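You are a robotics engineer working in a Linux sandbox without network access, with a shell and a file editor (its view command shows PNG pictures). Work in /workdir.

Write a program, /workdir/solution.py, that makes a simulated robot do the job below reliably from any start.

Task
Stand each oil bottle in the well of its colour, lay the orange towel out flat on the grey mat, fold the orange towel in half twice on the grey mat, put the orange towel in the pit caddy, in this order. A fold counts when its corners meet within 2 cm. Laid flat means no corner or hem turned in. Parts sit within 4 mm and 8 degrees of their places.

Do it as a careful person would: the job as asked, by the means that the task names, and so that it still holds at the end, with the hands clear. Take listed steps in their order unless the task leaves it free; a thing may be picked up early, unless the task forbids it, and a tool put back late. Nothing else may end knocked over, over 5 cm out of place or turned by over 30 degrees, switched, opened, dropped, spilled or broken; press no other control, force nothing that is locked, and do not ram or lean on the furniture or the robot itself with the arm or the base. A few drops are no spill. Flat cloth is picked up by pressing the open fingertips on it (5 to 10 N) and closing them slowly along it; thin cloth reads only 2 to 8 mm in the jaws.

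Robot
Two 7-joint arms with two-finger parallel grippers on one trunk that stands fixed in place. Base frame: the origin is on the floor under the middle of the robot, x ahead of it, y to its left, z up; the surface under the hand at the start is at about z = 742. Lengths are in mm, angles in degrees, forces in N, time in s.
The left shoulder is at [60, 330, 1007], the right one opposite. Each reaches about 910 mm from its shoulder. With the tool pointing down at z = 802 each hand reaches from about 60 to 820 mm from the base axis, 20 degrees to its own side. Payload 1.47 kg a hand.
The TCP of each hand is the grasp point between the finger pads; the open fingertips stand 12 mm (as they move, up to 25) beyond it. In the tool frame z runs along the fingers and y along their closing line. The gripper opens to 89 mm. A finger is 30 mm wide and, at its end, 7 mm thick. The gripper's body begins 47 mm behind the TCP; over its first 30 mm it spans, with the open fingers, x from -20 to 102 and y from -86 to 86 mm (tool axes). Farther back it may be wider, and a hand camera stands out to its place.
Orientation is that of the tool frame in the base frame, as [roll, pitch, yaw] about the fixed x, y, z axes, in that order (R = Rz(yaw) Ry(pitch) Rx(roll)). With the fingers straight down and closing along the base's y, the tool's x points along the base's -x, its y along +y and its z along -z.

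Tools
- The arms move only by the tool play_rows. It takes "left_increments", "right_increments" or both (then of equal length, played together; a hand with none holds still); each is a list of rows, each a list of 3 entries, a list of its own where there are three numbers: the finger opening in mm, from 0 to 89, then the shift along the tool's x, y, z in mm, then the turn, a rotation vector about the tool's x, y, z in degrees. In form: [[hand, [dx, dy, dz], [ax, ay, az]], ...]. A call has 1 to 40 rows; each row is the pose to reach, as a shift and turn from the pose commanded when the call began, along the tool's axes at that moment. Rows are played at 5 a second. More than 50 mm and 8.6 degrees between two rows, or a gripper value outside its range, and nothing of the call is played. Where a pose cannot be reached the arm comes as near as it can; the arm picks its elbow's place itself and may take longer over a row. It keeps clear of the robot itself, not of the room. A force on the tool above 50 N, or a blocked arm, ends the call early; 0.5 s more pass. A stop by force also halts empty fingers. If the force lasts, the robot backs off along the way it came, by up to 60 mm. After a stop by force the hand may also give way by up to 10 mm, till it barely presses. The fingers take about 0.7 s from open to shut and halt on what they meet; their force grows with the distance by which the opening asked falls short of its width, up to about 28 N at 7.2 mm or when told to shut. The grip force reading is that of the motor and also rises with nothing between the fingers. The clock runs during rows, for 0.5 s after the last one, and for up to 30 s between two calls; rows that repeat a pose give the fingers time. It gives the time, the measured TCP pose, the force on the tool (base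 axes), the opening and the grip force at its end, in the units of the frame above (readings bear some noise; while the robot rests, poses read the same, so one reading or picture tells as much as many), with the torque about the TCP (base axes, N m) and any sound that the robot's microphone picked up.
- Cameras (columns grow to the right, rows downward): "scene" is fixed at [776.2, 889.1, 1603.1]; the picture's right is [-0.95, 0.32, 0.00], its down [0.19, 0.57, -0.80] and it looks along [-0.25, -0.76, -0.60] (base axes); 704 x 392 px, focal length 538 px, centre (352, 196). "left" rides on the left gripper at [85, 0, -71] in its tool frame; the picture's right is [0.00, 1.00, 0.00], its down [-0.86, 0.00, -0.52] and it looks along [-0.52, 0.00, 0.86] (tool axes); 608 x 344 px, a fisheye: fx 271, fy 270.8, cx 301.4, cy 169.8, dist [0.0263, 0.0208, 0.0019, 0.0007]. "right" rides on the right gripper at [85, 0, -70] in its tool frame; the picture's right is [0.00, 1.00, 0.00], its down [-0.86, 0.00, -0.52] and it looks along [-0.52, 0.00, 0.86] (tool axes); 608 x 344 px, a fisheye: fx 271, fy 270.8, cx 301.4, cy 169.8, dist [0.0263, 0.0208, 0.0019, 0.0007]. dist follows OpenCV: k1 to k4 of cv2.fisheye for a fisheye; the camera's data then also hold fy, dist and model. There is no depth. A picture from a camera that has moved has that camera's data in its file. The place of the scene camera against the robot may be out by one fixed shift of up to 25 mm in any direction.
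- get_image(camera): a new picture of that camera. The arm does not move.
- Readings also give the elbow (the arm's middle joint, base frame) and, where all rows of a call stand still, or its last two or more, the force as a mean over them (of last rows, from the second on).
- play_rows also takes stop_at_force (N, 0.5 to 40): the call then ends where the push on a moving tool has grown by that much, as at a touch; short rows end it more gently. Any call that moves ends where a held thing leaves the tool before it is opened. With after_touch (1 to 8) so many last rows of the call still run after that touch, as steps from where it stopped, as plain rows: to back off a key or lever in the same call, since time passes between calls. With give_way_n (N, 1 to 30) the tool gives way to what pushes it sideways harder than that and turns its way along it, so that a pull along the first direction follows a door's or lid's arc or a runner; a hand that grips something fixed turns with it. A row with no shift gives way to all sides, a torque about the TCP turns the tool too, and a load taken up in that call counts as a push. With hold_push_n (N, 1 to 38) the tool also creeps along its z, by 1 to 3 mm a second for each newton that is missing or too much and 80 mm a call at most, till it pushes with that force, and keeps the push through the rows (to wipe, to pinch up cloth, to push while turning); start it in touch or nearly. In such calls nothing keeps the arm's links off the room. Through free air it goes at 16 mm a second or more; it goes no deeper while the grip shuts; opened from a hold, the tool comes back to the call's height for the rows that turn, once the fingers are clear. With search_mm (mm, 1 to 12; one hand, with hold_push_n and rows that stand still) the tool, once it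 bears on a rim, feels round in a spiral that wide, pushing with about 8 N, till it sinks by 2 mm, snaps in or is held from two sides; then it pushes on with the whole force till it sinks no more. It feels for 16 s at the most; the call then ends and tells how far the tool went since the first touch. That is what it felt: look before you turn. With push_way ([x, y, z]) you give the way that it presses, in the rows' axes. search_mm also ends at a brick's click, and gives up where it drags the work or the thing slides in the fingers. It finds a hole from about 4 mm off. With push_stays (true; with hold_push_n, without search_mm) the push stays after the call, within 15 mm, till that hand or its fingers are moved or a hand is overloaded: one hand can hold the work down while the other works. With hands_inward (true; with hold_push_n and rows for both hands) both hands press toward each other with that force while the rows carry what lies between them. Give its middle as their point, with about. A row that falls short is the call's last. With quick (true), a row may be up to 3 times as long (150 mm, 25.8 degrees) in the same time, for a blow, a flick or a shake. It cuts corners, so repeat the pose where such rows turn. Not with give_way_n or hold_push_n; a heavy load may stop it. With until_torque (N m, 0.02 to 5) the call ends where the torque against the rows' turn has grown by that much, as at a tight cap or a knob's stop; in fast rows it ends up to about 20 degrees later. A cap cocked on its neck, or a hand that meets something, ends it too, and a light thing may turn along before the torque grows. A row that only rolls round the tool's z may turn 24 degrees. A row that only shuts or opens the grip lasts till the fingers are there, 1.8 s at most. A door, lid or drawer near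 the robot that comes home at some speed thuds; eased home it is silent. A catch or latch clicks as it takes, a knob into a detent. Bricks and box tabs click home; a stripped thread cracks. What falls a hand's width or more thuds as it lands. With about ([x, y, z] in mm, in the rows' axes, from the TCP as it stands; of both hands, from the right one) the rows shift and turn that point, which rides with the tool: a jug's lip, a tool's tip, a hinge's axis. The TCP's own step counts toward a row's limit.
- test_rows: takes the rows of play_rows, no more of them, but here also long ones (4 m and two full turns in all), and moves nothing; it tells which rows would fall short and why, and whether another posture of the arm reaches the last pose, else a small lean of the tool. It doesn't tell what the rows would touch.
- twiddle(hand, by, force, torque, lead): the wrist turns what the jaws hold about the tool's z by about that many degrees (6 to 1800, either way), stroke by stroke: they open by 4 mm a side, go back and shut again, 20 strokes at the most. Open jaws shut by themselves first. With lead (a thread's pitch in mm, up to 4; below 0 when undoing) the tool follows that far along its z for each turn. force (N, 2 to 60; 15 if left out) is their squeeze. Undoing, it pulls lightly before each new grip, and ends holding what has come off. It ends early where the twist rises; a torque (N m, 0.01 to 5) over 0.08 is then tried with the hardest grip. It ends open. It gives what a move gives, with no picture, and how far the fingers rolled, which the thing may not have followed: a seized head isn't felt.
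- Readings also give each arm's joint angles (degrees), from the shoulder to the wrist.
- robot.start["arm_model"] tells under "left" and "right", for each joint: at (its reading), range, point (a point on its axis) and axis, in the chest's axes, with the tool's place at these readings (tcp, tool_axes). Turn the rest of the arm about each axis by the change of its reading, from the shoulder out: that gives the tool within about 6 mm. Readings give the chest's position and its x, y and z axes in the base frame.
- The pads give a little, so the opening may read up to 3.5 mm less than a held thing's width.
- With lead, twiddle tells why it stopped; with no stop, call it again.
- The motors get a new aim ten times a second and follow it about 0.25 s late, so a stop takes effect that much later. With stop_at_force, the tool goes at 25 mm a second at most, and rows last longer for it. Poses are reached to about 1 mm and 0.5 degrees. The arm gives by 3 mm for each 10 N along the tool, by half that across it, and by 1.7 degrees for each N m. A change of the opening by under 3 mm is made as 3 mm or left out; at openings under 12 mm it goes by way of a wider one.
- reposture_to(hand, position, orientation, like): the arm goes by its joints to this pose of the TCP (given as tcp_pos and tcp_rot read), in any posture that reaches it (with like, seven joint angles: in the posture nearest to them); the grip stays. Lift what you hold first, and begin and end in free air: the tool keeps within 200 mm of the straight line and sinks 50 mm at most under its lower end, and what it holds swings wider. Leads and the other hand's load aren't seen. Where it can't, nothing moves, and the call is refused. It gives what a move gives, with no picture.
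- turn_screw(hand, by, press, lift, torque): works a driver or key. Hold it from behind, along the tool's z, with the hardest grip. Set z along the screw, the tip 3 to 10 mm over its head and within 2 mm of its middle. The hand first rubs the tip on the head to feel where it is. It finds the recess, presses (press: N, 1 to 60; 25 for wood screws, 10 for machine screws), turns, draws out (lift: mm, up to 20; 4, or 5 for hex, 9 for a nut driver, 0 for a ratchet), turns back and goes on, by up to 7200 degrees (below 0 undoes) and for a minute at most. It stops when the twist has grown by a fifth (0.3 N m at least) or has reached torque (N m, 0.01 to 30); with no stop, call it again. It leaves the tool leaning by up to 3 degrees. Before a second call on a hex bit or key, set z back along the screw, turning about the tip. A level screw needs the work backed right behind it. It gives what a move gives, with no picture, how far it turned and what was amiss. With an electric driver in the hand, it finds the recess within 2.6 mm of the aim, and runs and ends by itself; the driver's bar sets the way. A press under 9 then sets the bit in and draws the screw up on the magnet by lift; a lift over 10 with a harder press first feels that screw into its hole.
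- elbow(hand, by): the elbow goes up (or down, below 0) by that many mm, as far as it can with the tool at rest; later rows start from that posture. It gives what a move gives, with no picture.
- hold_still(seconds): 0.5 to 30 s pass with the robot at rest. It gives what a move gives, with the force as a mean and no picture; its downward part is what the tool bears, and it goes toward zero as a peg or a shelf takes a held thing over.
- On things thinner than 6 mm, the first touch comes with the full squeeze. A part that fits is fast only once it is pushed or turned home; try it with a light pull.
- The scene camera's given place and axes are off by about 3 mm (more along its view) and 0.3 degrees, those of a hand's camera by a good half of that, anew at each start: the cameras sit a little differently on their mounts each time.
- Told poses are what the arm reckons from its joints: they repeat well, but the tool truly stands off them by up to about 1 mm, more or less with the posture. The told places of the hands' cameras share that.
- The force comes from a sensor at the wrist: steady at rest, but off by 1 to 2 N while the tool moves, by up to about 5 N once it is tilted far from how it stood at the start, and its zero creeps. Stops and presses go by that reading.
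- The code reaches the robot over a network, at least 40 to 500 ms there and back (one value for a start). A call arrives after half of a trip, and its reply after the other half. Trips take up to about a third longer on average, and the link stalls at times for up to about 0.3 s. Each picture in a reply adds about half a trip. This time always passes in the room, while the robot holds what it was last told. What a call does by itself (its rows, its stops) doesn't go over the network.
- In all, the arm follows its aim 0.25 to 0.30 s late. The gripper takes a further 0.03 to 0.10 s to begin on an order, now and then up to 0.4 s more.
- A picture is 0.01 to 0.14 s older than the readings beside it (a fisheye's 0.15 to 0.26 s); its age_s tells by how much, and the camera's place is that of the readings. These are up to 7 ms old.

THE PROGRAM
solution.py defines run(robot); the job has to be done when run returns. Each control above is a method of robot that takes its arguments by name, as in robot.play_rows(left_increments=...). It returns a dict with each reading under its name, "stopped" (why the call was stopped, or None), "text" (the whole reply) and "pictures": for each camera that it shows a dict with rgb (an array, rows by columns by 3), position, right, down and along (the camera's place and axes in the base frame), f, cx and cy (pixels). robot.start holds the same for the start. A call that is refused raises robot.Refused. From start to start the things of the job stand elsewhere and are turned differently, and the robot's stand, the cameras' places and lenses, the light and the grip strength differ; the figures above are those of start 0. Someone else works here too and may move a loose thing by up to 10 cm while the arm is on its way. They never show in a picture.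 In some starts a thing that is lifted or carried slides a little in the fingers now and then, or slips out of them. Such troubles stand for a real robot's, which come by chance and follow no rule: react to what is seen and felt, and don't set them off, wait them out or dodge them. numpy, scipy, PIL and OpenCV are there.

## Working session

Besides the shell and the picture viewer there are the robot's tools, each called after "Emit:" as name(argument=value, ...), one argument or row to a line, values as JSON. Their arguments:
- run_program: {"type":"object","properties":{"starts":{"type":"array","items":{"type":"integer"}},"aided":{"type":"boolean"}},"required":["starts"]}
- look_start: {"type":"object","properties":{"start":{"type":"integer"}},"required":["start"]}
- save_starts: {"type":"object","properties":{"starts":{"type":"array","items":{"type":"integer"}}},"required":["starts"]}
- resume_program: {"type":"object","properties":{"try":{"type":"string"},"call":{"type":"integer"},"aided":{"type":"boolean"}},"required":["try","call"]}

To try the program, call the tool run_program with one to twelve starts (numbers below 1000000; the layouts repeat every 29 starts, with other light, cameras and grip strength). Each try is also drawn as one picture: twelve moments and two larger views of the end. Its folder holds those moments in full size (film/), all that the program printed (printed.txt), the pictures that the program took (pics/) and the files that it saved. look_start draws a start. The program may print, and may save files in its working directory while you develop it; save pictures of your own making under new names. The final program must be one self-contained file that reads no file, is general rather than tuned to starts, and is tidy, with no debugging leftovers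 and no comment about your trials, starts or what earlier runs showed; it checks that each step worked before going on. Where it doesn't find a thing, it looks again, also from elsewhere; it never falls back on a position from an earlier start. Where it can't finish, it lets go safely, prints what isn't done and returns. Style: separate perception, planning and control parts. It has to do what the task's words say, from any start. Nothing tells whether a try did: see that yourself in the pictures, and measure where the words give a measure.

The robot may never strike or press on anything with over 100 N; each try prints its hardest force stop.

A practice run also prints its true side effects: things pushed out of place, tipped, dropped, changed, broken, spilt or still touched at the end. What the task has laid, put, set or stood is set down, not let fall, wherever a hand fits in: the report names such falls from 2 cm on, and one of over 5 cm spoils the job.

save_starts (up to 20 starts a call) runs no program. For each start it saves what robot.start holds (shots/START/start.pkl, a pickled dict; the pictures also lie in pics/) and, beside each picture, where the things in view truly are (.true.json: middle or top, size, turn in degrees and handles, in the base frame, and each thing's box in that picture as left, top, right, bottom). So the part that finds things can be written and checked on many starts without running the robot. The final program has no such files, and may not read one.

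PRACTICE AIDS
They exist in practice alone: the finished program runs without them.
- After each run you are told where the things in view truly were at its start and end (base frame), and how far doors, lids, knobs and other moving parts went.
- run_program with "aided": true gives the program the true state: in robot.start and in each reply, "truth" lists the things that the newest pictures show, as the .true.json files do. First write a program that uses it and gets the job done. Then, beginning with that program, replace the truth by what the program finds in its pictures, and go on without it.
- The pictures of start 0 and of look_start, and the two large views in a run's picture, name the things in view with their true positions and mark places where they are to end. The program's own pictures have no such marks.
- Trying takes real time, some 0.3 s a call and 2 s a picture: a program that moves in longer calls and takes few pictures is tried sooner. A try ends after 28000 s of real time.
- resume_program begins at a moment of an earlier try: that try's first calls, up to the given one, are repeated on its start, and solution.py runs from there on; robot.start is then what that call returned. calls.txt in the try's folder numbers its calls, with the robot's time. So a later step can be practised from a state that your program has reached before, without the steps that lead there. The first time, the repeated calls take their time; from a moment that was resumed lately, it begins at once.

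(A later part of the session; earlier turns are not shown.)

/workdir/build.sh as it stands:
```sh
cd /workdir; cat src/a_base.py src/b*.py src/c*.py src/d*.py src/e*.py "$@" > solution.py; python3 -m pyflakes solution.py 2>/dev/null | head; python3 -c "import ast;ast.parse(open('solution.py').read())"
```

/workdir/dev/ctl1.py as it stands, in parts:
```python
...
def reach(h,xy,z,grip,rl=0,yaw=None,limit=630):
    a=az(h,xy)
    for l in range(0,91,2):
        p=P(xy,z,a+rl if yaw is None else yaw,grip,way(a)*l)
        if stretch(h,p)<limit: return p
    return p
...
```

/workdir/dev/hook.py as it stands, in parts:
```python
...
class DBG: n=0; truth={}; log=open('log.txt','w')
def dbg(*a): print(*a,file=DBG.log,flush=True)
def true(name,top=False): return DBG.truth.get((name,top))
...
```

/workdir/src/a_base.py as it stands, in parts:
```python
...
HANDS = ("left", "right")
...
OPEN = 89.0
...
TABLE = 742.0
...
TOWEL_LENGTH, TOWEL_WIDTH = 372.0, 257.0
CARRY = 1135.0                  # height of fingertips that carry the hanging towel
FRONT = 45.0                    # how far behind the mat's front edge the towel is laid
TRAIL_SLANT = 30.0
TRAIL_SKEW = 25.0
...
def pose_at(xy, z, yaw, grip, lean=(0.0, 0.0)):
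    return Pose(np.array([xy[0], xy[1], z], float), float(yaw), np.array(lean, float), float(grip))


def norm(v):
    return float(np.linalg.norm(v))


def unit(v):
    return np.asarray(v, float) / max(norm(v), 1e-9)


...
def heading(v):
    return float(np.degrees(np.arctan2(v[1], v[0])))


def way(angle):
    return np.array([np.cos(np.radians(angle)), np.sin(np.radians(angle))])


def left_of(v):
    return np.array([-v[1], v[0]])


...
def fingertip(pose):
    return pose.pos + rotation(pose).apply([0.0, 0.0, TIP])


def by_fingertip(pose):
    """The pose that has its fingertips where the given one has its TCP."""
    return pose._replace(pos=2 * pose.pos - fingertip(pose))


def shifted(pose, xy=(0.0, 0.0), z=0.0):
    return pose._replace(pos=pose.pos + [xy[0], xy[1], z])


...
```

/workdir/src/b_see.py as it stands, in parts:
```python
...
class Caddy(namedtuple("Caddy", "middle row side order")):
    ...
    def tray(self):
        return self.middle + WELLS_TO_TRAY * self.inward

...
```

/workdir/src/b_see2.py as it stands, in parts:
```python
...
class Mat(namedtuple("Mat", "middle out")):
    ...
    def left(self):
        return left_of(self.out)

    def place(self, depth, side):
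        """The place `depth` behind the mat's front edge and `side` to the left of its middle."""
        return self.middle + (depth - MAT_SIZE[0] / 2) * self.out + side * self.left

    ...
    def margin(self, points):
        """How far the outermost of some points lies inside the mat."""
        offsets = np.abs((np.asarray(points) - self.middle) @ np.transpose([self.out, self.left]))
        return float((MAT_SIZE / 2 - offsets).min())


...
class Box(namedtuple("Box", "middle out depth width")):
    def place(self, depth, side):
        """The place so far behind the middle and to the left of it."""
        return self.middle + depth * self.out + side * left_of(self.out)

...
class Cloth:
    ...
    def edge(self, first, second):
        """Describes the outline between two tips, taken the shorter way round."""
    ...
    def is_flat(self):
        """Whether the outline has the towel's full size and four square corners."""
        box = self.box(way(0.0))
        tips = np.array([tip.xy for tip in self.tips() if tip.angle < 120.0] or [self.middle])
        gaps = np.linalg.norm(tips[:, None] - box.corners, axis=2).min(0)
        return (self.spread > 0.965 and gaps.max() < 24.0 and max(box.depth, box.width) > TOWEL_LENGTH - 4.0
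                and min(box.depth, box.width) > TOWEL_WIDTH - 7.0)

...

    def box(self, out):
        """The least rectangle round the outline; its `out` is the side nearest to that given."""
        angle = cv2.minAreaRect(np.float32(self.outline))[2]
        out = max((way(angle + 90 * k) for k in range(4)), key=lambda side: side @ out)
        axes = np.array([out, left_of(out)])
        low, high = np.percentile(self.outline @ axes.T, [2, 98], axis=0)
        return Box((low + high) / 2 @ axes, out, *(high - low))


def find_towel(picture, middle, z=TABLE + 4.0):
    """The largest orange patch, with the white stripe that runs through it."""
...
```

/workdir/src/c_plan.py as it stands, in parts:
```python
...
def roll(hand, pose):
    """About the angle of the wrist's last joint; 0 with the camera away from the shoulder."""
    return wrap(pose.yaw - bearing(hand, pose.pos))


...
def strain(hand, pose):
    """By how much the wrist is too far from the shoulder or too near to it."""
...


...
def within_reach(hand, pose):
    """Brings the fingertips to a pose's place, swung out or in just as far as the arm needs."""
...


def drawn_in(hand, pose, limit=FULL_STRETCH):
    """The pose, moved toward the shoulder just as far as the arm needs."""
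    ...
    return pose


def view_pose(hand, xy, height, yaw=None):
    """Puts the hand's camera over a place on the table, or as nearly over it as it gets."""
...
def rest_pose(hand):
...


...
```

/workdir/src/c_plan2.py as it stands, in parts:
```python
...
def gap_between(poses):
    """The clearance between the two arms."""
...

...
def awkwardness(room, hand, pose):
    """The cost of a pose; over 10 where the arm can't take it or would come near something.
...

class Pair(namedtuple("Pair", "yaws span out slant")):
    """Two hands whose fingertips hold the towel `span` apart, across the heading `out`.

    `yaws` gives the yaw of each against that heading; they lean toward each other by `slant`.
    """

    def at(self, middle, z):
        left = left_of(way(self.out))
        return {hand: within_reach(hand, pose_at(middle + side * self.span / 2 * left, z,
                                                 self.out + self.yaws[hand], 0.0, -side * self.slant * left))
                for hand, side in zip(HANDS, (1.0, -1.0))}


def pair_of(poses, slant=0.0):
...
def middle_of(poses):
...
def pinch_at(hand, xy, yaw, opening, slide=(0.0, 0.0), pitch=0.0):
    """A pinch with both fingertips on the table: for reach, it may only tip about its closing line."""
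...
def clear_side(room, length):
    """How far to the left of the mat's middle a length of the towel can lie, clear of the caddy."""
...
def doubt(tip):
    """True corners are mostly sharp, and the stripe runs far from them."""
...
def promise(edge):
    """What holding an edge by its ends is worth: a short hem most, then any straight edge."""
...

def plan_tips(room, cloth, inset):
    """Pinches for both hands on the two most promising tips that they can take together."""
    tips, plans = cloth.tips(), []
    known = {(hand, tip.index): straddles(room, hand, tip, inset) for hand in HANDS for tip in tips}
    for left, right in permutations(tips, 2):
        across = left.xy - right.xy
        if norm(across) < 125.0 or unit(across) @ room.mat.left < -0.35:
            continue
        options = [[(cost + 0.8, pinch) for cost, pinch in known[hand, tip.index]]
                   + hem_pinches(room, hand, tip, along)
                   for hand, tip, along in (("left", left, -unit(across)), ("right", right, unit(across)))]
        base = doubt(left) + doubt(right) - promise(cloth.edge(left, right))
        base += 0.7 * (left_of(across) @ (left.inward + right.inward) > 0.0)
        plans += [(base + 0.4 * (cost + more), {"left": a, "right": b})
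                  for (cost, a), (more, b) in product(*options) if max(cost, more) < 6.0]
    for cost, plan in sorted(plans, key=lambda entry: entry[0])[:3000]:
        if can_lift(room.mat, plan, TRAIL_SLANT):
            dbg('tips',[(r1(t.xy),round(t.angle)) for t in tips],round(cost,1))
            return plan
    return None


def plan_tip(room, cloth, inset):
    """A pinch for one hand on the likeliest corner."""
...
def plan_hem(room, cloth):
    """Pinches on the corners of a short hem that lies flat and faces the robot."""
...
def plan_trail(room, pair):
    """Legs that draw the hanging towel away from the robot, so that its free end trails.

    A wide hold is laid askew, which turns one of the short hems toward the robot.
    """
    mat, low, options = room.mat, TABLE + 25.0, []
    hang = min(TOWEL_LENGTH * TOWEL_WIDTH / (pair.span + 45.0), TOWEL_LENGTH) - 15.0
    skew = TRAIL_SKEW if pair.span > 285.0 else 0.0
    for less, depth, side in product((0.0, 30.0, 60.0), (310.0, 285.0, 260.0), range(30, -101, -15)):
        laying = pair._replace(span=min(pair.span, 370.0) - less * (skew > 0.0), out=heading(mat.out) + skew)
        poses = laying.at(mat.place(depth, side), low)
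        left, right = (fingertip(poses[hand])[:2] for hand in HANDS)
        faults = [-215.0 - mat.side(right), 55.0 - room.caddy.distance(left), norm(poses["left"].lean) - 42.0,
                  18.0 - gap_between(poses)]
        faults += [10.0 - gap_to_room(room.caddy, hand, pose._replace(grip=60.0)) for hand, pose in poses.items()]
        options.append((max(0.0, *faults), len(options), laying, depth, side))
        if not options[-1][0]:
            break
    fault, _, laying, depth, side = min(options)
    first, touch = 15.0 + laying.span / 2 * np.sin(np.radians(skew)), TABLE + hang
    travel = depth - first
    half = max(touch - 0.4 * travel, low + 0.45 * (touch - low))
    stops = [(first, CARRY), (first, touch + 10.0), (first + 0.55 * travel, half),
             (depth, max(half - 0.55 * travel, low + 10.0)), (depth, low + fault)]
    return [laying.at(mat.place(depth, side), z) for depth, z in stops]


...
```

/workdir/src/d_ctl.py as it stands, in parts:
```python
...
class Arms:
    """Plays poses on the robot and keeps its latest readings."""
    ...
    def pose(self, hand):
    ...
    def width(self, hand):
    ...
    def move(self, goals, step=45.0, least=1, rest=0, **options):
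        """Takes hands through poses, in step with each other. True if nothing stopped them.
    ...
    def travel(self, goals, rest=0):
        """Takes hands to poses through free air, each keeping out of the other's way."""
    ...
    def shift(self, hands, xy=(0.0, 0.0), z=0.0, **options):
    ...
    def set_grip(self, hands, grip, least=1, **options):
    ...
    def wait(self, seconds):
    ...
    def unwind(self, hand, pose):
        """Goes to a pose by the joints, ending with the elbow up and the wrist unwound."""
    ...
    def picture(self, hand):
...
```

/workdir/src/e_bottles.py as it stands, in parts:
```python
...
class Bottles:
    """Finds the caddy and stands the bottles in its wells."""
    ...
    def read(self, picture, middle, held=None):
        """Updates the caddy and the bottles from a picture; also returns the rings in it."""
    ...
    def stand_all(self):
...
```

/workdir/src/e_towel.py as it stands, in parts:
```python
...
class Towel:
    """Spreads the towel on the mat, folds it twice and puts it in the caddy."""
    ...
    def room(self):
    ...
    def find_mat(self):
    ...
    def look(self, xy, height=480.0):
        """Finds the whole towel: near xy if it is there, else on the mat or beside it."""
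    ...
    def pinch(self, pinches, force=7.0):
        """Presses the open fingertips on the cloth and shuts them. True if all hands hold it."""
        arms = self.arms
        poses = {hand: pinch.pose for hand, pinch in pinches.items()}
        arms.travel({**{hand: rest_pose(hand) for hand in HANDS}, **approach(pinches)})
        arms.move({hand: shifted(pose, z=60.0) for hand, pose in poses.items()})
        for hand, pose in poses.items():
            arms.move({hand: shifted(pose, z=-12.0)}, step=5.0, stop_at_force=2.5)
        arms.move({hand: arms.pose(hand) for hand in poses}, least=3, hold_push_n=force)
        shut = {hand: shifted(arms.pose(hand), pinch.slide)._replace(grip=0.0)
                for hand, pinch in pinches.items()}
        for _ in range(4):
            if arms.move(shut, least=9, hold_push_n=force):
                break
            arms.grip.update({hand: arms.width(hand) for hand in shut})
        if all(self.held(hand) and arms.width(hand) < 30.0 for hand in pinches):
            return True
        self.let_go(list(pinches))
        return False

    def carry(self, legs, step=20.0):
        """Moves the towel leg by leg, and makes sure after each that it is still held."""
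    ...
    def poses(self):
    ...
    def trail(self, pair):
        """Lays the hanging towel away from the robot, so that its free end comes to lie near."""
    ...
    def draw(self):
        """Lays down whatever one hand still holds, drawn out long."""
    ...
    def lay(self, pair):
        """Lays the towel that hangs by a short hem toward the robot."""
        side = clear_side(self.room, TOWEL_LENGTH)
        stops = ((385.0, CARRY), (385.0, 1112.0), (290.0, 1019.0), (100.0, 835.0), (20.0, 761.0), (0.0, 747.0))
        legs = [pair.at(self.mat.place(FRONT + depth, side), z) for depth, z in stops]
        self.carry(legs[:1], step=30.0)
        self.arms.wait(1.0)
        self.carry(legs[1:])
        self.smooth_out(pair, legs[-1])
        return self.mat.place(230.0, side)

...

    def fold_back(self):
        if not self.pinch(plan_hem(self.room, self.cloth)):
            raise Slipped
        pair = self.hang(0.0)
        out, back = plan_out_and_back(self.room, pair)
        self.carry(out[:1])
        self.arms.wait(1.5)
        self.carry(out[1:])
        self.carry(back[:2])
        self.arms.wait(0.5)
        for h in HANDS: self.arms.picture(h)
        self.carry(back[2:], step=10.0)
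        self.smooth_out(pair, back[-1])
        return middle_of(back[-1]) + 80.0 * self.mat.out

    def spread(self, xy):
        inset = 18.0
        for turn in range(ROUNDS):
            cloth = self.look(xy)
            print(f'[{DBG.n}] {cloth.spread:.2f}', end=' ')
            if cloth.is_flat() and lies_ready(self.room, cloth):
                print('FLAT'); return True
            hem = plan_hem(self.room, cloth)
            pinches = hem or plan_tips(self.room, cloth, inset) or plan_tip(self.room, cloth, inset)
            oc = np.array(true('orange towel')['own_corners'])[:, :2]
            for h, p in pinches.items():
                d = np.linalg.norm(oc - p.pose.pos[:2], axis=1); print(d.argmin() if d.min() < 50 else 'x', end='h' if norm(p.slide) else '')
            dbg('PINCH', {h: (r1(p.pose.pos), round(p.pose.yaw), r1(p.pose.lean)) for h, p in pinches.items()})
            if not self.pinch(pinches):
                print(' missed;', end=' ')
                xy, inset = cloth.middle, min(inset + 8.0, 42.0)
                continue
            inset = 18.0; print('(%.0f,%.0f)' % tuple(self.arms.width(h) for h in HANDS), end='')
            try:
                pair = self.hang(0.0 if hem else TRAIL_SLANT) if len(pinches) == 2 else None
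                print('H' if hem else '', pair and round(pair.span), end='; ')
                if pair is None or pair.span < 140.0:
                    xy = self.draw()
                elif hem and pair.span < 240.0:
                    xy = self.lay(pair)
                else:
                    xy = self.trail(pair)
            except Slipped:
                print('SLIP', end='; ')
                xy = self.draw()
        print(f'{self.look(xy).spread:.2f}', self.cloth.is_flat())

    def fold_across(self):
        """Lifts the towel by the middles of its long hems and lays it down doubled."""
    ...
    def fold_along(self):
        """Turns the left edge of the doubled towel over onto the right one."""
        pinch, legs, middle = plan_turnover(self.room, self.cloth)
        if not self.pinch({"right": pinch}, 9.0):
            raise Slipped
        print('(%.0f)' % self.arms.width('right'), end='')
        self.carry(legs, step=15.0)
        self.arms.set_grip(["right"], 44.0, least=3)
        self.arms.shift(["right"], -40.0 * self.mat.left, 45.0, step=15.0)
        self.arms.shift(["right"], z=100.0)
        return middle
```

View /workdir/pics/m.png

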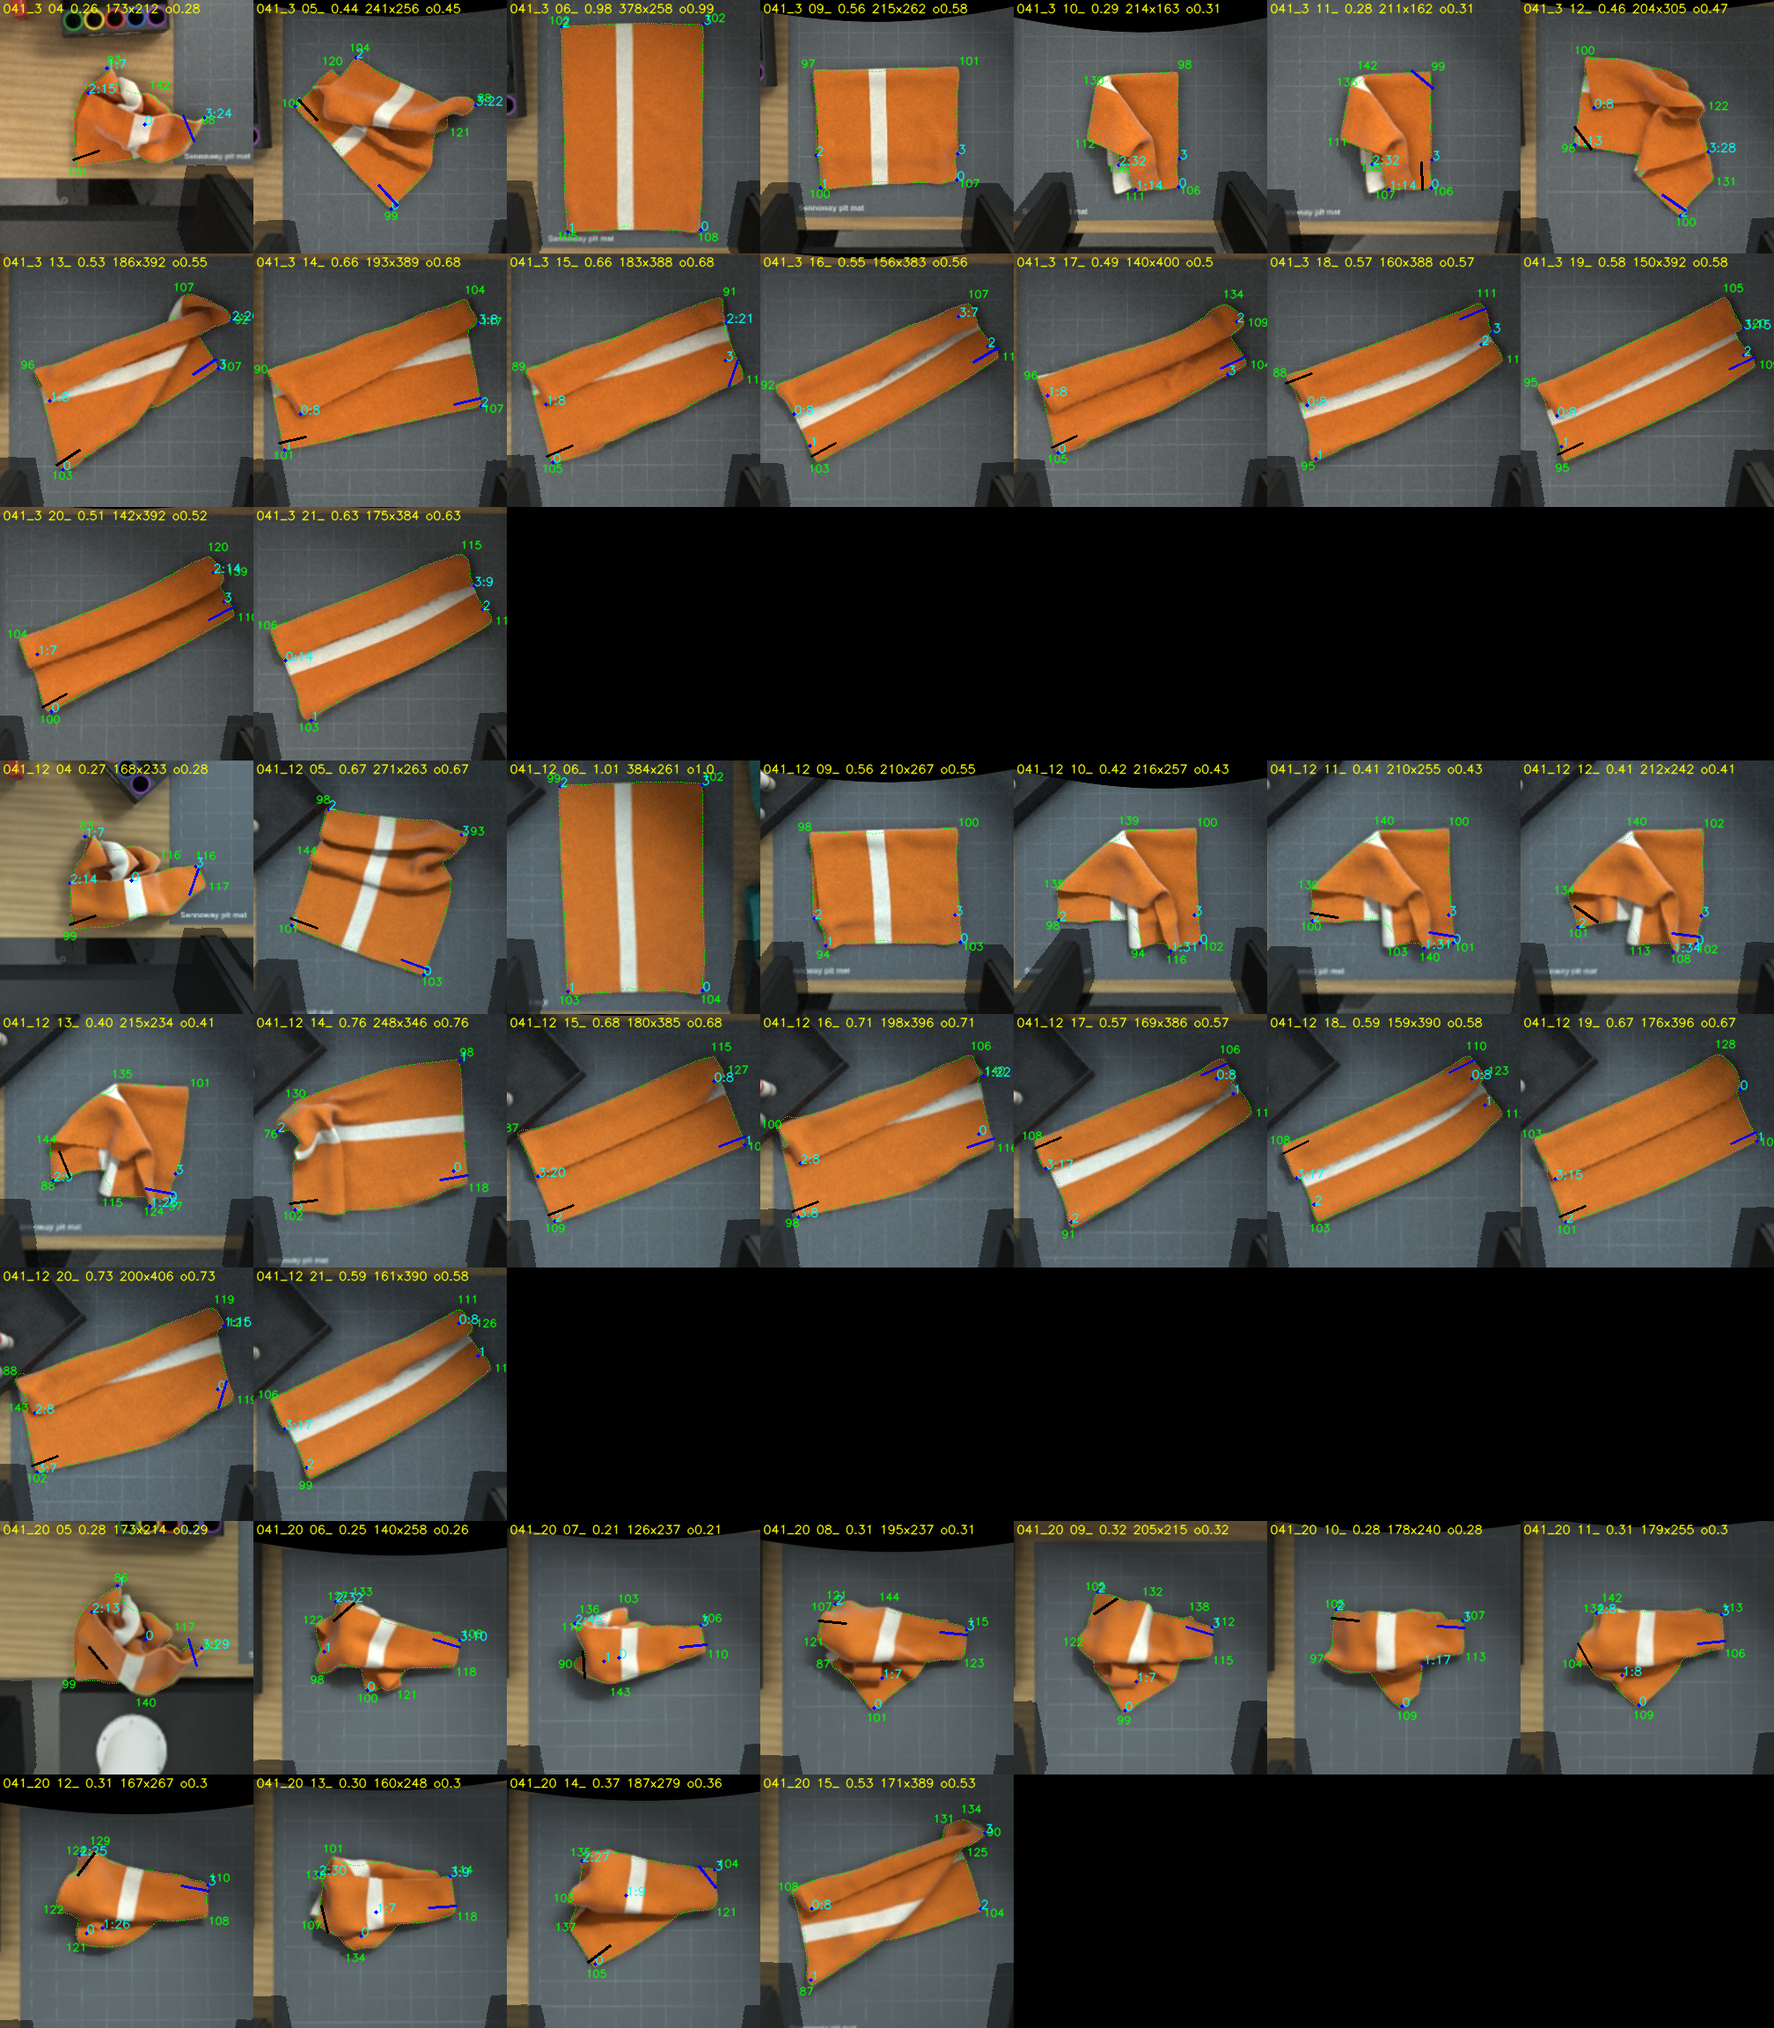

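```bash
cd /workdir && for s in 1 11 14; do grep -n get_image runs/040_start$s/calls.txt | tail -3; done; cat > dev/e42.py <<'E'
def cs(): return np.array(true('orange towel')['own_corners'],float)
def iv(v): return '(%s)'%','.join('%d'%round(x) for x in v)
def run(robot):
    A=Arms(robot); A.grip={h:OPEN for h in HANDS}
    cl=find_towel(A.picture('right'),A.pose('right').pos[:2]); box=cl.box(way(0.))
    V=[(44,10,18,16,9,0),(64,10,0,10,8,0),(64,10,28,10,8,0),(44,10,0,16,6,0),(50,-9,21,12,9,6),(56,10,24,22,6,0)]
    for k,(op,g,sl,f,rows,tilt) in enumerate(V):
        side=1 if k%2==0 else -1; over=-side*left_of(box.out)
        start=box.place(box.depth/2-(45,45,75,75,55,55)[k],side*box.width/2)
        xy=start+(g+op/2)*over
        p=by_fingertip(pose_at(xy,TABLE,heading(box.out),op,tilt*over))
        A.move({'right':[shifted(p,z=120.),shifted(p,z=40.)]})
        A.move({'right':shifted(p,z=-12.)},step=5.,stop_at_force=2.5)
        A.move({'right':A.pose('right')},least=6,hold_push_n=f)
        p0=A.pose('right')
        A.move({'right':shifted(p0,sl*over)._replace(grip=0.)},least=rows,hold_push_n=f)
        w=A.width('right'); p1=A.pose('right')
        A.shift(['right'],z=30.,step=10.,rest=2); w2=A.width('right')
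        A.picture('right'); c=cs()
        idx=np.argsort(np.linalg.norm(c[:,:2]-xy,axis=1))[:2]
        print(k,V[k],'w',w,w2,[iv(c[i]-[*box.place(box.depth/2,side*box.width/2),742]) for i in sorted(idx)])
        A.move({'right':shifted(p1,z=2.)},step=10.)
        A.move({'right':shifted(p0,z=1.)._replace(grip=op)},least=8)
        A.shift(['right'],z=100.)
        cl=find_towel(A.look('right',view_pose('right',box.middle+[30,0],350.,0.)),box.middle); box=cl.box(way(0.))
E
sh build.sh dev/e42.py dev/hook.py
```

```text
70:70 150.2 s get_image
87:87 192.6 s get_image
104:104 218.8 s get_image
91:91 195.9 s get_image
108:108 234.0 s get_image
125:125 261.2 s get_image
89:89 227.9 s get_image
106:106 277.6 s get_image
123:123 311.7 s get_image
```

Emit:
resume_program(
  try="040_start1",
  call=87,
  aided=true,
)

```text
start 1: the program ran to its end; ended at 299 s after 67 calls; force stops 0; side effects: none; picture: runs/042_start1/film.png
truly, at the start (base frame, mm): pit caddy middle [631.0, 4.0, 761.0], turned -166.0 degrees; green capped oil middle [564.0, 41.0, 793.0], turned -166.0 degrees; yellow capped oil middle [673.0, 68.0, 792.0], turned -166.0 degrees; red capped oil middle [603.0, -1.0, 793.0], turned -166.0 degrees; blue capped oil middle [618.0, 55.0, 792.0], turned -166.0 degrees; purple capped oil middle [658.0, 13.0, 793.0], turned -166.0 degrees; orange towel middle [323.0, 154.0, 762.0], its own corners [[334.0, 143.0, 743.0], [412.0, 199.0, 751.0], [356.0, 238.0, 776.0], [361.0, 19.0, 743.0]], 25% lying open; grey mat top [465.0, -255.0, 741.0], turned 90.0 degrees; pit caddy top [636.0, -16.0, 745.0], turned 14.0 degrees; red tape gun middle [624.0, 302.0, 769.0], turned 10.0 degrees; brown spares carton right bottom flap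 middle [499.0, 465.0, 744.0], turned to -0.0 degrees (shut 90.0, open 0.0); brown spares carton back bottom flap middle [495.0, 495.0, 751.0], turned to 0.0 degrees (shut 90.0, open 0.0); brown spares carton right wall middle [582.0, 465.0, 744.0], turned to 2.0 degrees (shut 90.0, open 0.0); brown spares carton back wall middle [582.0, 495.0, 751.0], turned to 178.0 degrees (shut 90.0, open 0.0)
truly, at the end (base frame, mm): pit caddy middle [631.0, 4.0, 761.0], turned -166.0 degrees; green capped oil middle [564.0, 41.0, 793.0], turned -166.0 degrees; yellow capped oil middle [673.0, 68.0, 792.0], turned -166.0 degrees; red capped oil middle [603.0, -1.0, 793.0], turned -166.0 degrees; blue capped oil middle [618.0, 55.0, 792.0], turned -166.0 degrees; purple capped oil middle [658.0, 13.0, 793.0], turned -166.0 degrees; orange towel middle [379.0, -216.0, 748.0], its own corners [[461.0, -344.0, 747.0], [459.0, -98.0, 744.0], [476.0, -93.0, 744.0], [466.0, -336.0, 750.0]], 50% lying open; grey mat top [465.0, -255.0, 741.0], turned 90.0 degrees; pit caddy top [636.0, -16.0, 745.0], turned 14.0 degrees; brown spares carton right bottom flap middle [499.0, 465.0, 744.0], turned to -0.0 degrees (shut 90.0, open 0.0); brown spares carton back bottom flap middle [495.0, 495.0, 751.0], turned to 0.0 degrees (shut 90.0, open 0.0); brown spares carton right wall middle [582.0, 465.0, 744.0], turned to 2.0 degrees (shut 90.0, open 0.0); brown spares carton back wall middle [582.0, 495.0, 751.0], turned to 178.0 degrees (shut 90.0, open 0.0); red tape gun middle [624.0, 302.0, 769.0], turned 10.0 degrees; brown spares carton back top flap middle [668.0, 495.0, 751.0], turned to 0.0 degrees (shut 90.0, open 0.0); brown spares carton front bottom flap middle [495.0, 635.0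, 742.0], turned to 0.0 degrees (shut 90.0, open 0.0)
truly, parts that move: brown spares carton right bottom flap turns from 90 (shut) to 0 (open) degrees: -0 at the start, -0 to -0 on the way, -0 at the end; brown spares carton back bottom flap turns from 90 (shut) to 0 (open) degrees: 0 at the start, 0 to 0 on the way, 0 at the end; brown spares carton right wall turns from 90 (shut) to 0 (open) degrees: 2 at the start, 2 to 2 on the way, 2 at the end; brown spares carton back wall turns from 90 (shut) to 0 (open) degrees: 178 at the start, 178 to 178 on the way, 178 at the end; brown spares carton back top flap turns from 90 (shut) to 0 (open) degrees: 0 at the start, 0 to 0 on the way, 0 at the end; brown spares carton front bottom flap turns from 90 (shut) to 0 (open) degrees: 0 at the start, 0 to 0 on the way, 0 at the end; brown spares carton left bottom flap turns from 90 (shut) to 0 (open) degrees: 0 at the start, 0 to 0 on the way, 0 at the end
0 (44, 10, 18, 16, 9, 0) w 13.9 12.8 ['(-17,-48,22)', '(-4,-38,27)']
1 (64, 10, 0, 10, 8, 0) w 12.4 12.0 ['(-6,24,8)', '(-5,18,22)']
2 (64, 10, 28, 10, 8, 0) w 9.6 8.8 ['(-30,-52,25)', '(-21,-31,29)']
3 (44, 10, 0, 16, 6, 0) w 8.8 8.4 ['(-27,0,18)', '(-26,6,58)']
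4 (50, -9, 21, 12, 9, 6) w 12.4 12.0 ['(-19,-29,30)', '(-9,-17,36)']
5 (56, 10, 24, 22, 6, 0) w 16.3 9.2 ['(-14,42,15)', '(-10,41,30)']
```

Emit:
resume_program(
  try="040_start14",
  call=106,
  aided=true,
)

```text
start 14: the program ran to its end; ended at 414 s after 67 calls; force stops 0; side effects: none; picture: runs/043_start14/film.png
truly, at the start (base frame, mm): pit caddy middle [647.0, 188.0, 761.0], turned 9.0 degrees; green capped oil middle [710.0, 145.0, 793.0], turned 9.0 degrees; yellow capped oil middle [600.0, 128.0, 793.0], turned 9.0 degrees; red capped oil middle [675.0, 190.0, 793.0], turned 9.0 degrees; blue capped oil middle [655.0, 136.0, 793.0], turned 9.0 degrees; purple capped oil middle [619.0, 181.0, 793.0], turned 9.0 degrees; orange towel middle [390.0, 329.0, 763.0], its own corners [[399.0, 315.0, 743.0], [466.0, 399.0, 754.0], [402.0, 430.0, 783.0], [462.0, 247.0, 743.0]], 26% lying open; grey mat top [565.0, -105.0, 741.0], turned 90.0 degrees; pit caddy top [644.0, 207.0, 745.0], turned -171.0 degrees
truly, at the end (base frame, mm): pit caddy middle [647.0, 188.0, 761.0], turned 9.0 degrees; green capped oil middle [710.0, 145.0, 793.0], turned 9.0 degrees; yellow capped oil middle [600.0, 128.0, 793.0], turned 9.0 degrees; red capped oil middle [675.0, 190.0, 793.0], turned 9.0 degrees; blue capped oil middle [655.0, 136.0, 793.0], turned 9.0 degrees; purple capped oil middle [619.0, 181.0, 793.0], turned 9.0 degrees; orange towel middle [482.0, -153.0, 750.0], its own corners [[551.0, -259.0, 744.0], [560.0, -70.0, 744.0], [580.0, -38.0, 744.0], [568.0, -276.0, 759.0]], 48% lying open; grey mat top [565.0, -105.0, 741.0], turned 90.0 degrees; pit caddy top [644.0, 207.0, 745.0], turned -171.0 degrees; red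 tape gun middle [724.0, 452.0, 769.0], turned 10.0 degrees; folded club t-shirt middle [445.0, -455.0, 771.0], turned -89.0 degrees; folded club t-shirt middle [455.0, -450.0, 750.0], turned -91.0 degrees; brown spares carton right bottom flap middle [599.0, 615.0, 744.0], turned to -0.0 degrees (shut 90.0, open 0.0); brown spares carton back bottom flap middle [595.0, 645.0, 751.0], turned to 0.0 degrees (shut 90.0, open 0.0); brown spares carton right wall middle [682.0, 615.0, 744.0], turned to 2.0 degrees (shut 90.0, open 0.0); brown spares carton back wall middle [682.0, 645.0, 751.0], turned to 178.0 degrees (shut 90.0, open 0.0)
truly, parts that move: brown spares carton right bottom flap turns from 90 (shut) to 0 (open) degrees: -0 at the start, -0 to -0 on the way, -0 at the end; brown spares carton back bottom flap turns from 90 (shut) to 0 (open) degrees: 0 at the start, 0 to 0 on the way, 0 at the end; brown spares carton right wall turns from 90 (shut) to 0 (open) degrees: 2 at the start, 2 to 2 on the way, 2 at the end; brown spares carton back wall turns from 90 (shut) to 0 (open) degrees: 178 at the start, 178 to 178 on the way, 178 at the end; brown spares carton front bottom flap turns from 90 (shut) to 0 (open) degrees: 0 at the start, 0 to 0 on the way, 0 at the end; brown spares carton back top flap turns from 90 (shut) to 0 (open) degrees: 0 at the start, 0 to 0 on the way, 0 at the end
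0 (44, 10, 18, 16, 9, 0) w 11.5 10.1 ['(-24,-41,5)', '(-14,-32,19)']
1 (64, 10, 0, 10, 8, 0) w 10.5 10.5 ['(-20,41,25)', '(-8,36,23)']
2 (64, 10, 28, 10, 8, 0) w 10.7 10.7 ['(-27,-57,25)', '(-13,-41,39)']
3 (44, 10, 0, 16, 6, 0) w 9.7 9.2 ['(-31,22,18)', '(-28,-1,17)']
4 (50, -9, 21, 12, 9, 6) w 6.7 4.0 ['(-27,-46,2)', '(-23,-13,17)']
5 (56, 10, 24, 22, 6, 0) w 51.7 10.1 ['(-24,61,8)', '(-15,39,13)']
```

```bash
cd /workdir && cat > src/c_plan3.py <<'E'


# ----------------------------------------------------------------------- folding the towel

def lies_ready(room, cloth):
    """Whether the flat towel lies lengthwise on the mat, where the hands can fold it."""
    box = cloth.box(room.mat.out)
    return (box.depth > box.width and box.out @ room.mat.out > 0.97 and room.mat.margin(cloth.outline) > 3.0
            and plan_halving(room, cloth) is not None)


def plan_halving(room, cloth):
    """Pinches that raise a ridge across the middle of the flat towel.

    The ridge runs a little askew. That shifts the upper layer to the right, which
    makes up for part of what the outer layer will lose in the bend of the second fold.
    """
    box = cloth.box(room.mat.out)
    corners = cloth.corners(box)
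    across = unit(3.0 * unit(corners[3] - corners[2]) + left_of(box.out))
    across = way(heading(across) + SKEW)
    middle = corners.mean(0) + BIAS * box.out
    options = []
    for hand, side in zip(HANDS, (1.0, -1.0)):
        xy = middle + side * (cloth.reach(middle, side * across) - 22.0) * across
        pinches = (pinch_at(hand, xy, heading(across) + turn, 44.0) for turn in (0.0, 180.0))
        options.append([(awkwardness(room, hand, pinch.pose), pinch) for pinch in pinches])
    plans = [(cost + more, {"left": a, "right": b}) for (cost, a), (more, b) in product(*options)
             if max(cost, more) < 6.0 and gap_between({"left": a.pose, "right": b.pose}) > 18.0]
    return min(plans, key=lambda entry: entry[0])[1] if plans else None


def plan_doubling(room, poses):
    """Legs that lift the ridge till both halves hang, and legs that lay them down together."""
    pair, side = pair_of(poses), clear_side(room, TOWEL_LENGTH / 2 + 55.0)
    square = pair._replace(out=heading(room.mat.out))
    stops = ((200.0, 198.0), (160.0, 153.0), (100.0, 98.0), (20.0, 25.0), (0.0, 8.0))
    legs = [square.at(room.mat.place(FRONT + 15.0 + depth, side), TABLE + z) for depth, z in stops]
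    return [pair.at(middle_of(poses), TABLE + 208.0), legs[0]], legs[1:]


def plan_turnover(room, cloth):
    """The right hand's pinch on the left edge, its arc to the right edge, and the packet's middle."""
    box = cloth.box(room.mat.out)
    near_left, near_right = cloth.corners(box)[:2]
    over, opening = unit(near_right - near_left), OPENING
    middle = box.place(box.depth / 2 - ALONG, 0.0)
    start, end = (middle + side * cloth.reach(middle, side * over) * over for side in (-1.0, 1.0))
    yaw = heading(left_of(over))
    pinch = pinch_at("right", start + (GAP + opening / 2) * over, yaw, opening, (opening / 2 - 4.0) * over)
    radius, legs = norm(end - start) / 2 - GAP - opening, []
    for share in (0.2, 0.35, 0.5, 0.65, 0.8, 0.92, 1.0):
        xy = (start + end) / 2 - over * (radius * np.cos(np.pi * share) + SHORT * share)
        z = TABLE + 3.0 + 27.0 * share + 0.78 * radius * np.sin(np.pi * share)
        lean = -50.0 * np.clip((share - 0.35) / 0.55, 0.0, 1.0) * over
        legs.append({"right": by_fingertip(pose_at(xy, z, yaw, 0.0, lean + pinch.pose.lean))})
    return pinch, legs, box.place(0.0, -box.width / 4)


# ----------------------------------------------------------------------- stowing the towel

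def plan_lowering(caddy, hand, yaw):
    """Legs that lay the hanging packet along the tray, with the hand ending away from the bottles."""
    stops = ((-65.0, 300.0, 0.0), (-68.0, 190.0, 0.0), (-70.0, 150.0, 5.0), (-32.0, 101.0, 15.0),
             (3.0, 59.0, 25.0), (33.0, 27.0, 25.0))
    return [{hand: within_reach(hand, pose_at(caddy.tray + along * caddy.inward, TABLE + z, yaw, 0.0,
                                              -lean * caddy.inward))} for along, z, lean in stops]


def plan_stow(room, cloth):
    """A pinch on the packet's creased end, legs that lift it, and how the hand is turned against it."""
    box, options = cloth.box(room.mat.out), []
    xy = box.place(38.0 - box.depth / 2, 0.0)
    for hand, turn in product(HANDS, (90.0, -90.0)):
        pinch = pinch_at(hand, xy, heading(box.out) + turn, 64.0)
        lift = [{hand: within_reach(hand, pose_at(xy + ahead * box.out, TABLE + z, pinch.pose.yaw, 0.0))}
                for ahead, z in ((20.0, 75.0), (70.0, 135.0), (90.0, 195.0), (90.0, 300.0))]
        legs = plan_lowering(room.caddy, hand, heading(-room.caddy.inward) + turn)
        cost = (awkwardness(room, hand, pinch.pose) + max(strain(hand, leg[hand]) for leg in lift + legs)
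                + max(max(abs(roll(hand, leg[hand])) for leg in lift + legs) - 140.0, 0.0)
                + norm(legs[-1][hand].lean + 25.0 * room.caddy.inward) / 15.0)
        options.append((cost, hand, pinch, lift, turn))
    dbg('stow',[(round(o[0],1),o[1],o[4]) for o in options])
    return min(options, key=lambda entry: entry[0])[1:]
E
python3 - <<'E'
p='src/b_see2.py'; s=open(p).read()
s=s.replace('''    def box(self, out):''','''    def reach(self, xy, direction):
        """How far the outline lies from a place inside it."""
        along, beside = ((self.outline - xy) @ axis for axis in (direction, left_of(direction)))
        return float(np.median(along[(along > 0.0) & (np.abs(beside) < 20.0)]))

    def box(self, out):''')
s=s.replace("max(box.depth, box.width) > TOWEL_LENGTH - 4.0","max(box.depth, box.width) > TOWEL_LENGTH")
open(p,'w').write(s)

p='src/c_plan2.py'; s=open(p).read()
s=s.replace('''def plan_tips(room, cloth, inset):
    """Pinches for both hands on the two most promising tips that they can take together."""''','''def repetition(last, left, right):
    """The cost of taking the towel once more in the way that has just led nowhere."""
    if last is None:
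        return 0.0
    again = sum(np.linalg.norm(last.places - tip.xy, axis=1).min() < 75.0 for tip in (left, right))
    return 5.0 * (last.span > WIDE_HOLD and norm(left.xy - right.xy) > WIDE_HOLD) + 2.5 * last.stale * (again == 2)


def plan_tips(room, cloth, inset, last):
    """Pinches for both hands on the two most promising tips that they can take together."""''')
s=s.replace("base = doubt(left) + doubt(right) - promise(cloth.edge(left, right))","base = doubt(left) + doubt(right) - promise(cloth.edge(left, right)) + repetition(last, left, right)")
s=s.replace('''class Pair(namedtuple''','''Hold = namedtuple("Hold", "places span stale")
Hold.__doc__ = "Where the hands let go, how far apart, and for how many rounds the towel has opened no more."


class Pair(namedtuple''')
s=s.replace("pair.span > 285.0 else","pair.span > WIDE_HOLD else")
s=s.replace("stops = [(first, CARRY), (first, touch + 10.0), (first + 0.55 * travel, half),","stops = [(first - 25.0, CARRY), (first - 25.0, min(touch + 45.0, CARRY)), (first, touch + 10.0), (first + 0.55 * travel, half),")
open(p,'w').write(s)

p='src/a_base.py'; s=open(p).read()
s=s.replace("TRAIL_SLANT = 30.0","WIDE_HOLD = 285.0               # hands farther apart than this don't hold a short hem\nTRAIL_SLANT = 30.0")
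open(p,'w').write(s)

p='src/e_towel.py'; s=open(p).read()
i=s.index("    def fold_back"); j=s.index("    def spread")
s=s[:i]+s[j:]
s=s.replace("((385.0, CARRY), (385.0, 1112.0), (290.0, 1019.0), (100.0, 835.0), (20.0, 761.0), (0.0, 747.0))","((385.0, CARRY), (385.0, 1112.0), (303.0, 1019.0), (105.0, 835.0), (15.0, 761.0), (-10.0, 747.0))")
s=s.replace('''        inset = 18.0
        for turn''','''        inset, last, best, stale = 18.0, None, 0.0, 0
        for turn''')
s=s.replace('''            hem = plan_hem(self.room, cloth)
            pinches = hem or plan_tips(self.room, cloth, inset) or plan_tip(self.room, cloth, inset)
''','''            best, stale = (cloth.spread, 0) if cloth.spread > best + 0.05 else (best, stale + 1)
            hem = plan_hem(self.room, cloth)
            pinches = hem or stale < 5 and plan_tips(self.room, cloth, inset, last and last._replace(stale=stale))
            if not pinches:
                pinches, best = plan_tip(self.room, cloth, inset), 0.0
''')
s=s.replace('''                    xy = self.trail(pair)
''','''                    xy = self.trail(pair)
                last = pair and Hold(np.array([fingertip(pose)[:2] for pose in self.poses().values()]), pair.span, 0)
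''')
s=s.replace('''                print('SLIP', end='; ')
                xy = self.draw()''','''                print('SLIP', end='; ')
                xy, last = self.draw(), None''')
s=s.replace('''{"right": pinch}, 9.0)''','''{"right": pinch}, FORCE)''')
s=s.replace('''least=3, hold_push_n=force)''','''least=5, hold_push_n=force)''')
s+='''
    def stow(self):
        """Takes the packet by its creased end and lays it in the tray."""
        hand, pinch, lift, turn = plan_stow(self.room, self.cloth)
        if not self.pinch({hand: pinch}, 10.0):
            raise Slipped
        print('(%s %.0f)' % (hand[0], self.arms.width(hand)), end='')
        self.carry(lift, step=15.0)
        legs = plan_lowering(self.caddy, hand, heading(-self.caddy.inward) + turn)
        print('lean %.0f' % (legs[-1][hand].lean @ self.caddy.inward), end=' ')
        self.carry(legs[:1], step=25.0)
        self.arms.wait(1.0)
        self.arms.picture(hand)
        self.carry(legs[1:], step=12.0)
        self.arms.set_grip([hand], 60.0, least=5)
        self.arms.move({hand: drawn_in(hand, shifted(self.arms.pose(hand), 15.0 * self.caddy.inward, 130.0))}, step=15.0)
'''
open(p,'w').write(s)
E
cat > dev/e43.py <<'E'
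ROUNDS=14; BIAS=3.; SKEW=1.8; SHORT=9.; ALONG=75.; GAP=8.; OPENING=44.; FORCE=16.
def cs(): return np.array(true('orange towel')['own_corners'],float)
def iv(v): return '(%s)'%','.join('%d'%round(x) for x in v)
def size(T,out=None):
    box=T.cloth.box(T.mat.out if out is None else out); return f'[{DBG.n}] {box.depth:.0f}x{box.width:.0f}'
def run(robot):
    global OPENING,FORCE
    A=Arms(robot)
    A.unwind('right',rest_pose('right')); A.unwind('left',rest_pose('left'))
    B=Bottles(A); B.stand_all(); print()
    T=Towel(A,B.caddy); T.find_mat(); xy=T.mat.place(100.,400.)
    if T.mat.middle[1]>-230: OPENING,FORCE=56.,12.
    if not T.spread(xy): return
    c=cs(); o=sorted(range(4),key=lambda i:c[i,0]); D,Aq=sorted(o[:2],key=lambda i:-c[i,1]); C,Bq=sorted(o[2:],key=lambda i:-c[i,1])
    def stack(out):
        c=cs(); M=np.array([[*out,0],[*left_of(out),0],[0,0,1]]); d=(c-c[Aq])@M.T
        return f"B{iv(d[Bq])} C{iv(d[C])} D{iv(d[D])} max {max(norm((a-b)[:2]) for a,b in combinations(c,2)):.0f}"
    T.look(T.fold_across(),380.); c=cs()
    print('F1',size(T),'C-D',iv(c[C]-c[D]),'B-A',iv(c[Bq]-c[Aq]),end=' ')
    T.look(T.fold_along(),330.)
    print('F2',OPENING,size(T),stack(T.mat.out))
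    if T.cloth.box(T.mat.out).width>160: return
    T.stow()
    A.travel({'right':rest_pose('right')})
    T.cloth=find_towel(A.look('left',view_pose('left',T.caddy.tray,300.)),T.caddy.tray,755.)
    print('IN',size(T,-T.caddy.inward),stack(-T.caddy.inward),'A at %.0f'%((cs()[Aq,:2]-T.caddy.tray)@T.caddy.inward))
E
sh build.sh dev/e43.py dev/hook.py; cat dev/dry.py | head -30
```

```text
import sys,re,time; sys.path.insert(0,'/workdir/dev')
from show import *
from room import room
ims=[]
for a in sys.argv[2:]:
    s,ns=a.split(':'); R=room(int(s))
    for n in ns.split(','):
        f=glob.glob(f'/workdir/runs/{sys.argv[1]}_start{s}/v_{int(n):02d}_*')[0]; p=pickle.load(open(f,'rb'))['pic']
        c=find_towel(p,p['position'][:2]); t=time.time()
        hem=plan_hem(R,c); pl=hem or plan_tips(R,c,18.) or plan_tip(R,c,18.)
        ims.append(show(f,step=1.6,label=f"{s}:{n} {'FLAT' if c.is_flat() else ''} {'HEM' if hem else ''} {time.time()-t:.1f}s "+' '.join(f"{norm(q.pose.lean):.0f}{'h' if norm(q.slide) else ''}" for q in pl.values()),pinch={h:(q.pose.pos,q.pose.yaw,0) for h,q in pl.items()}))
mont(ims,7,'/workdir/pics/m.png',1)
```

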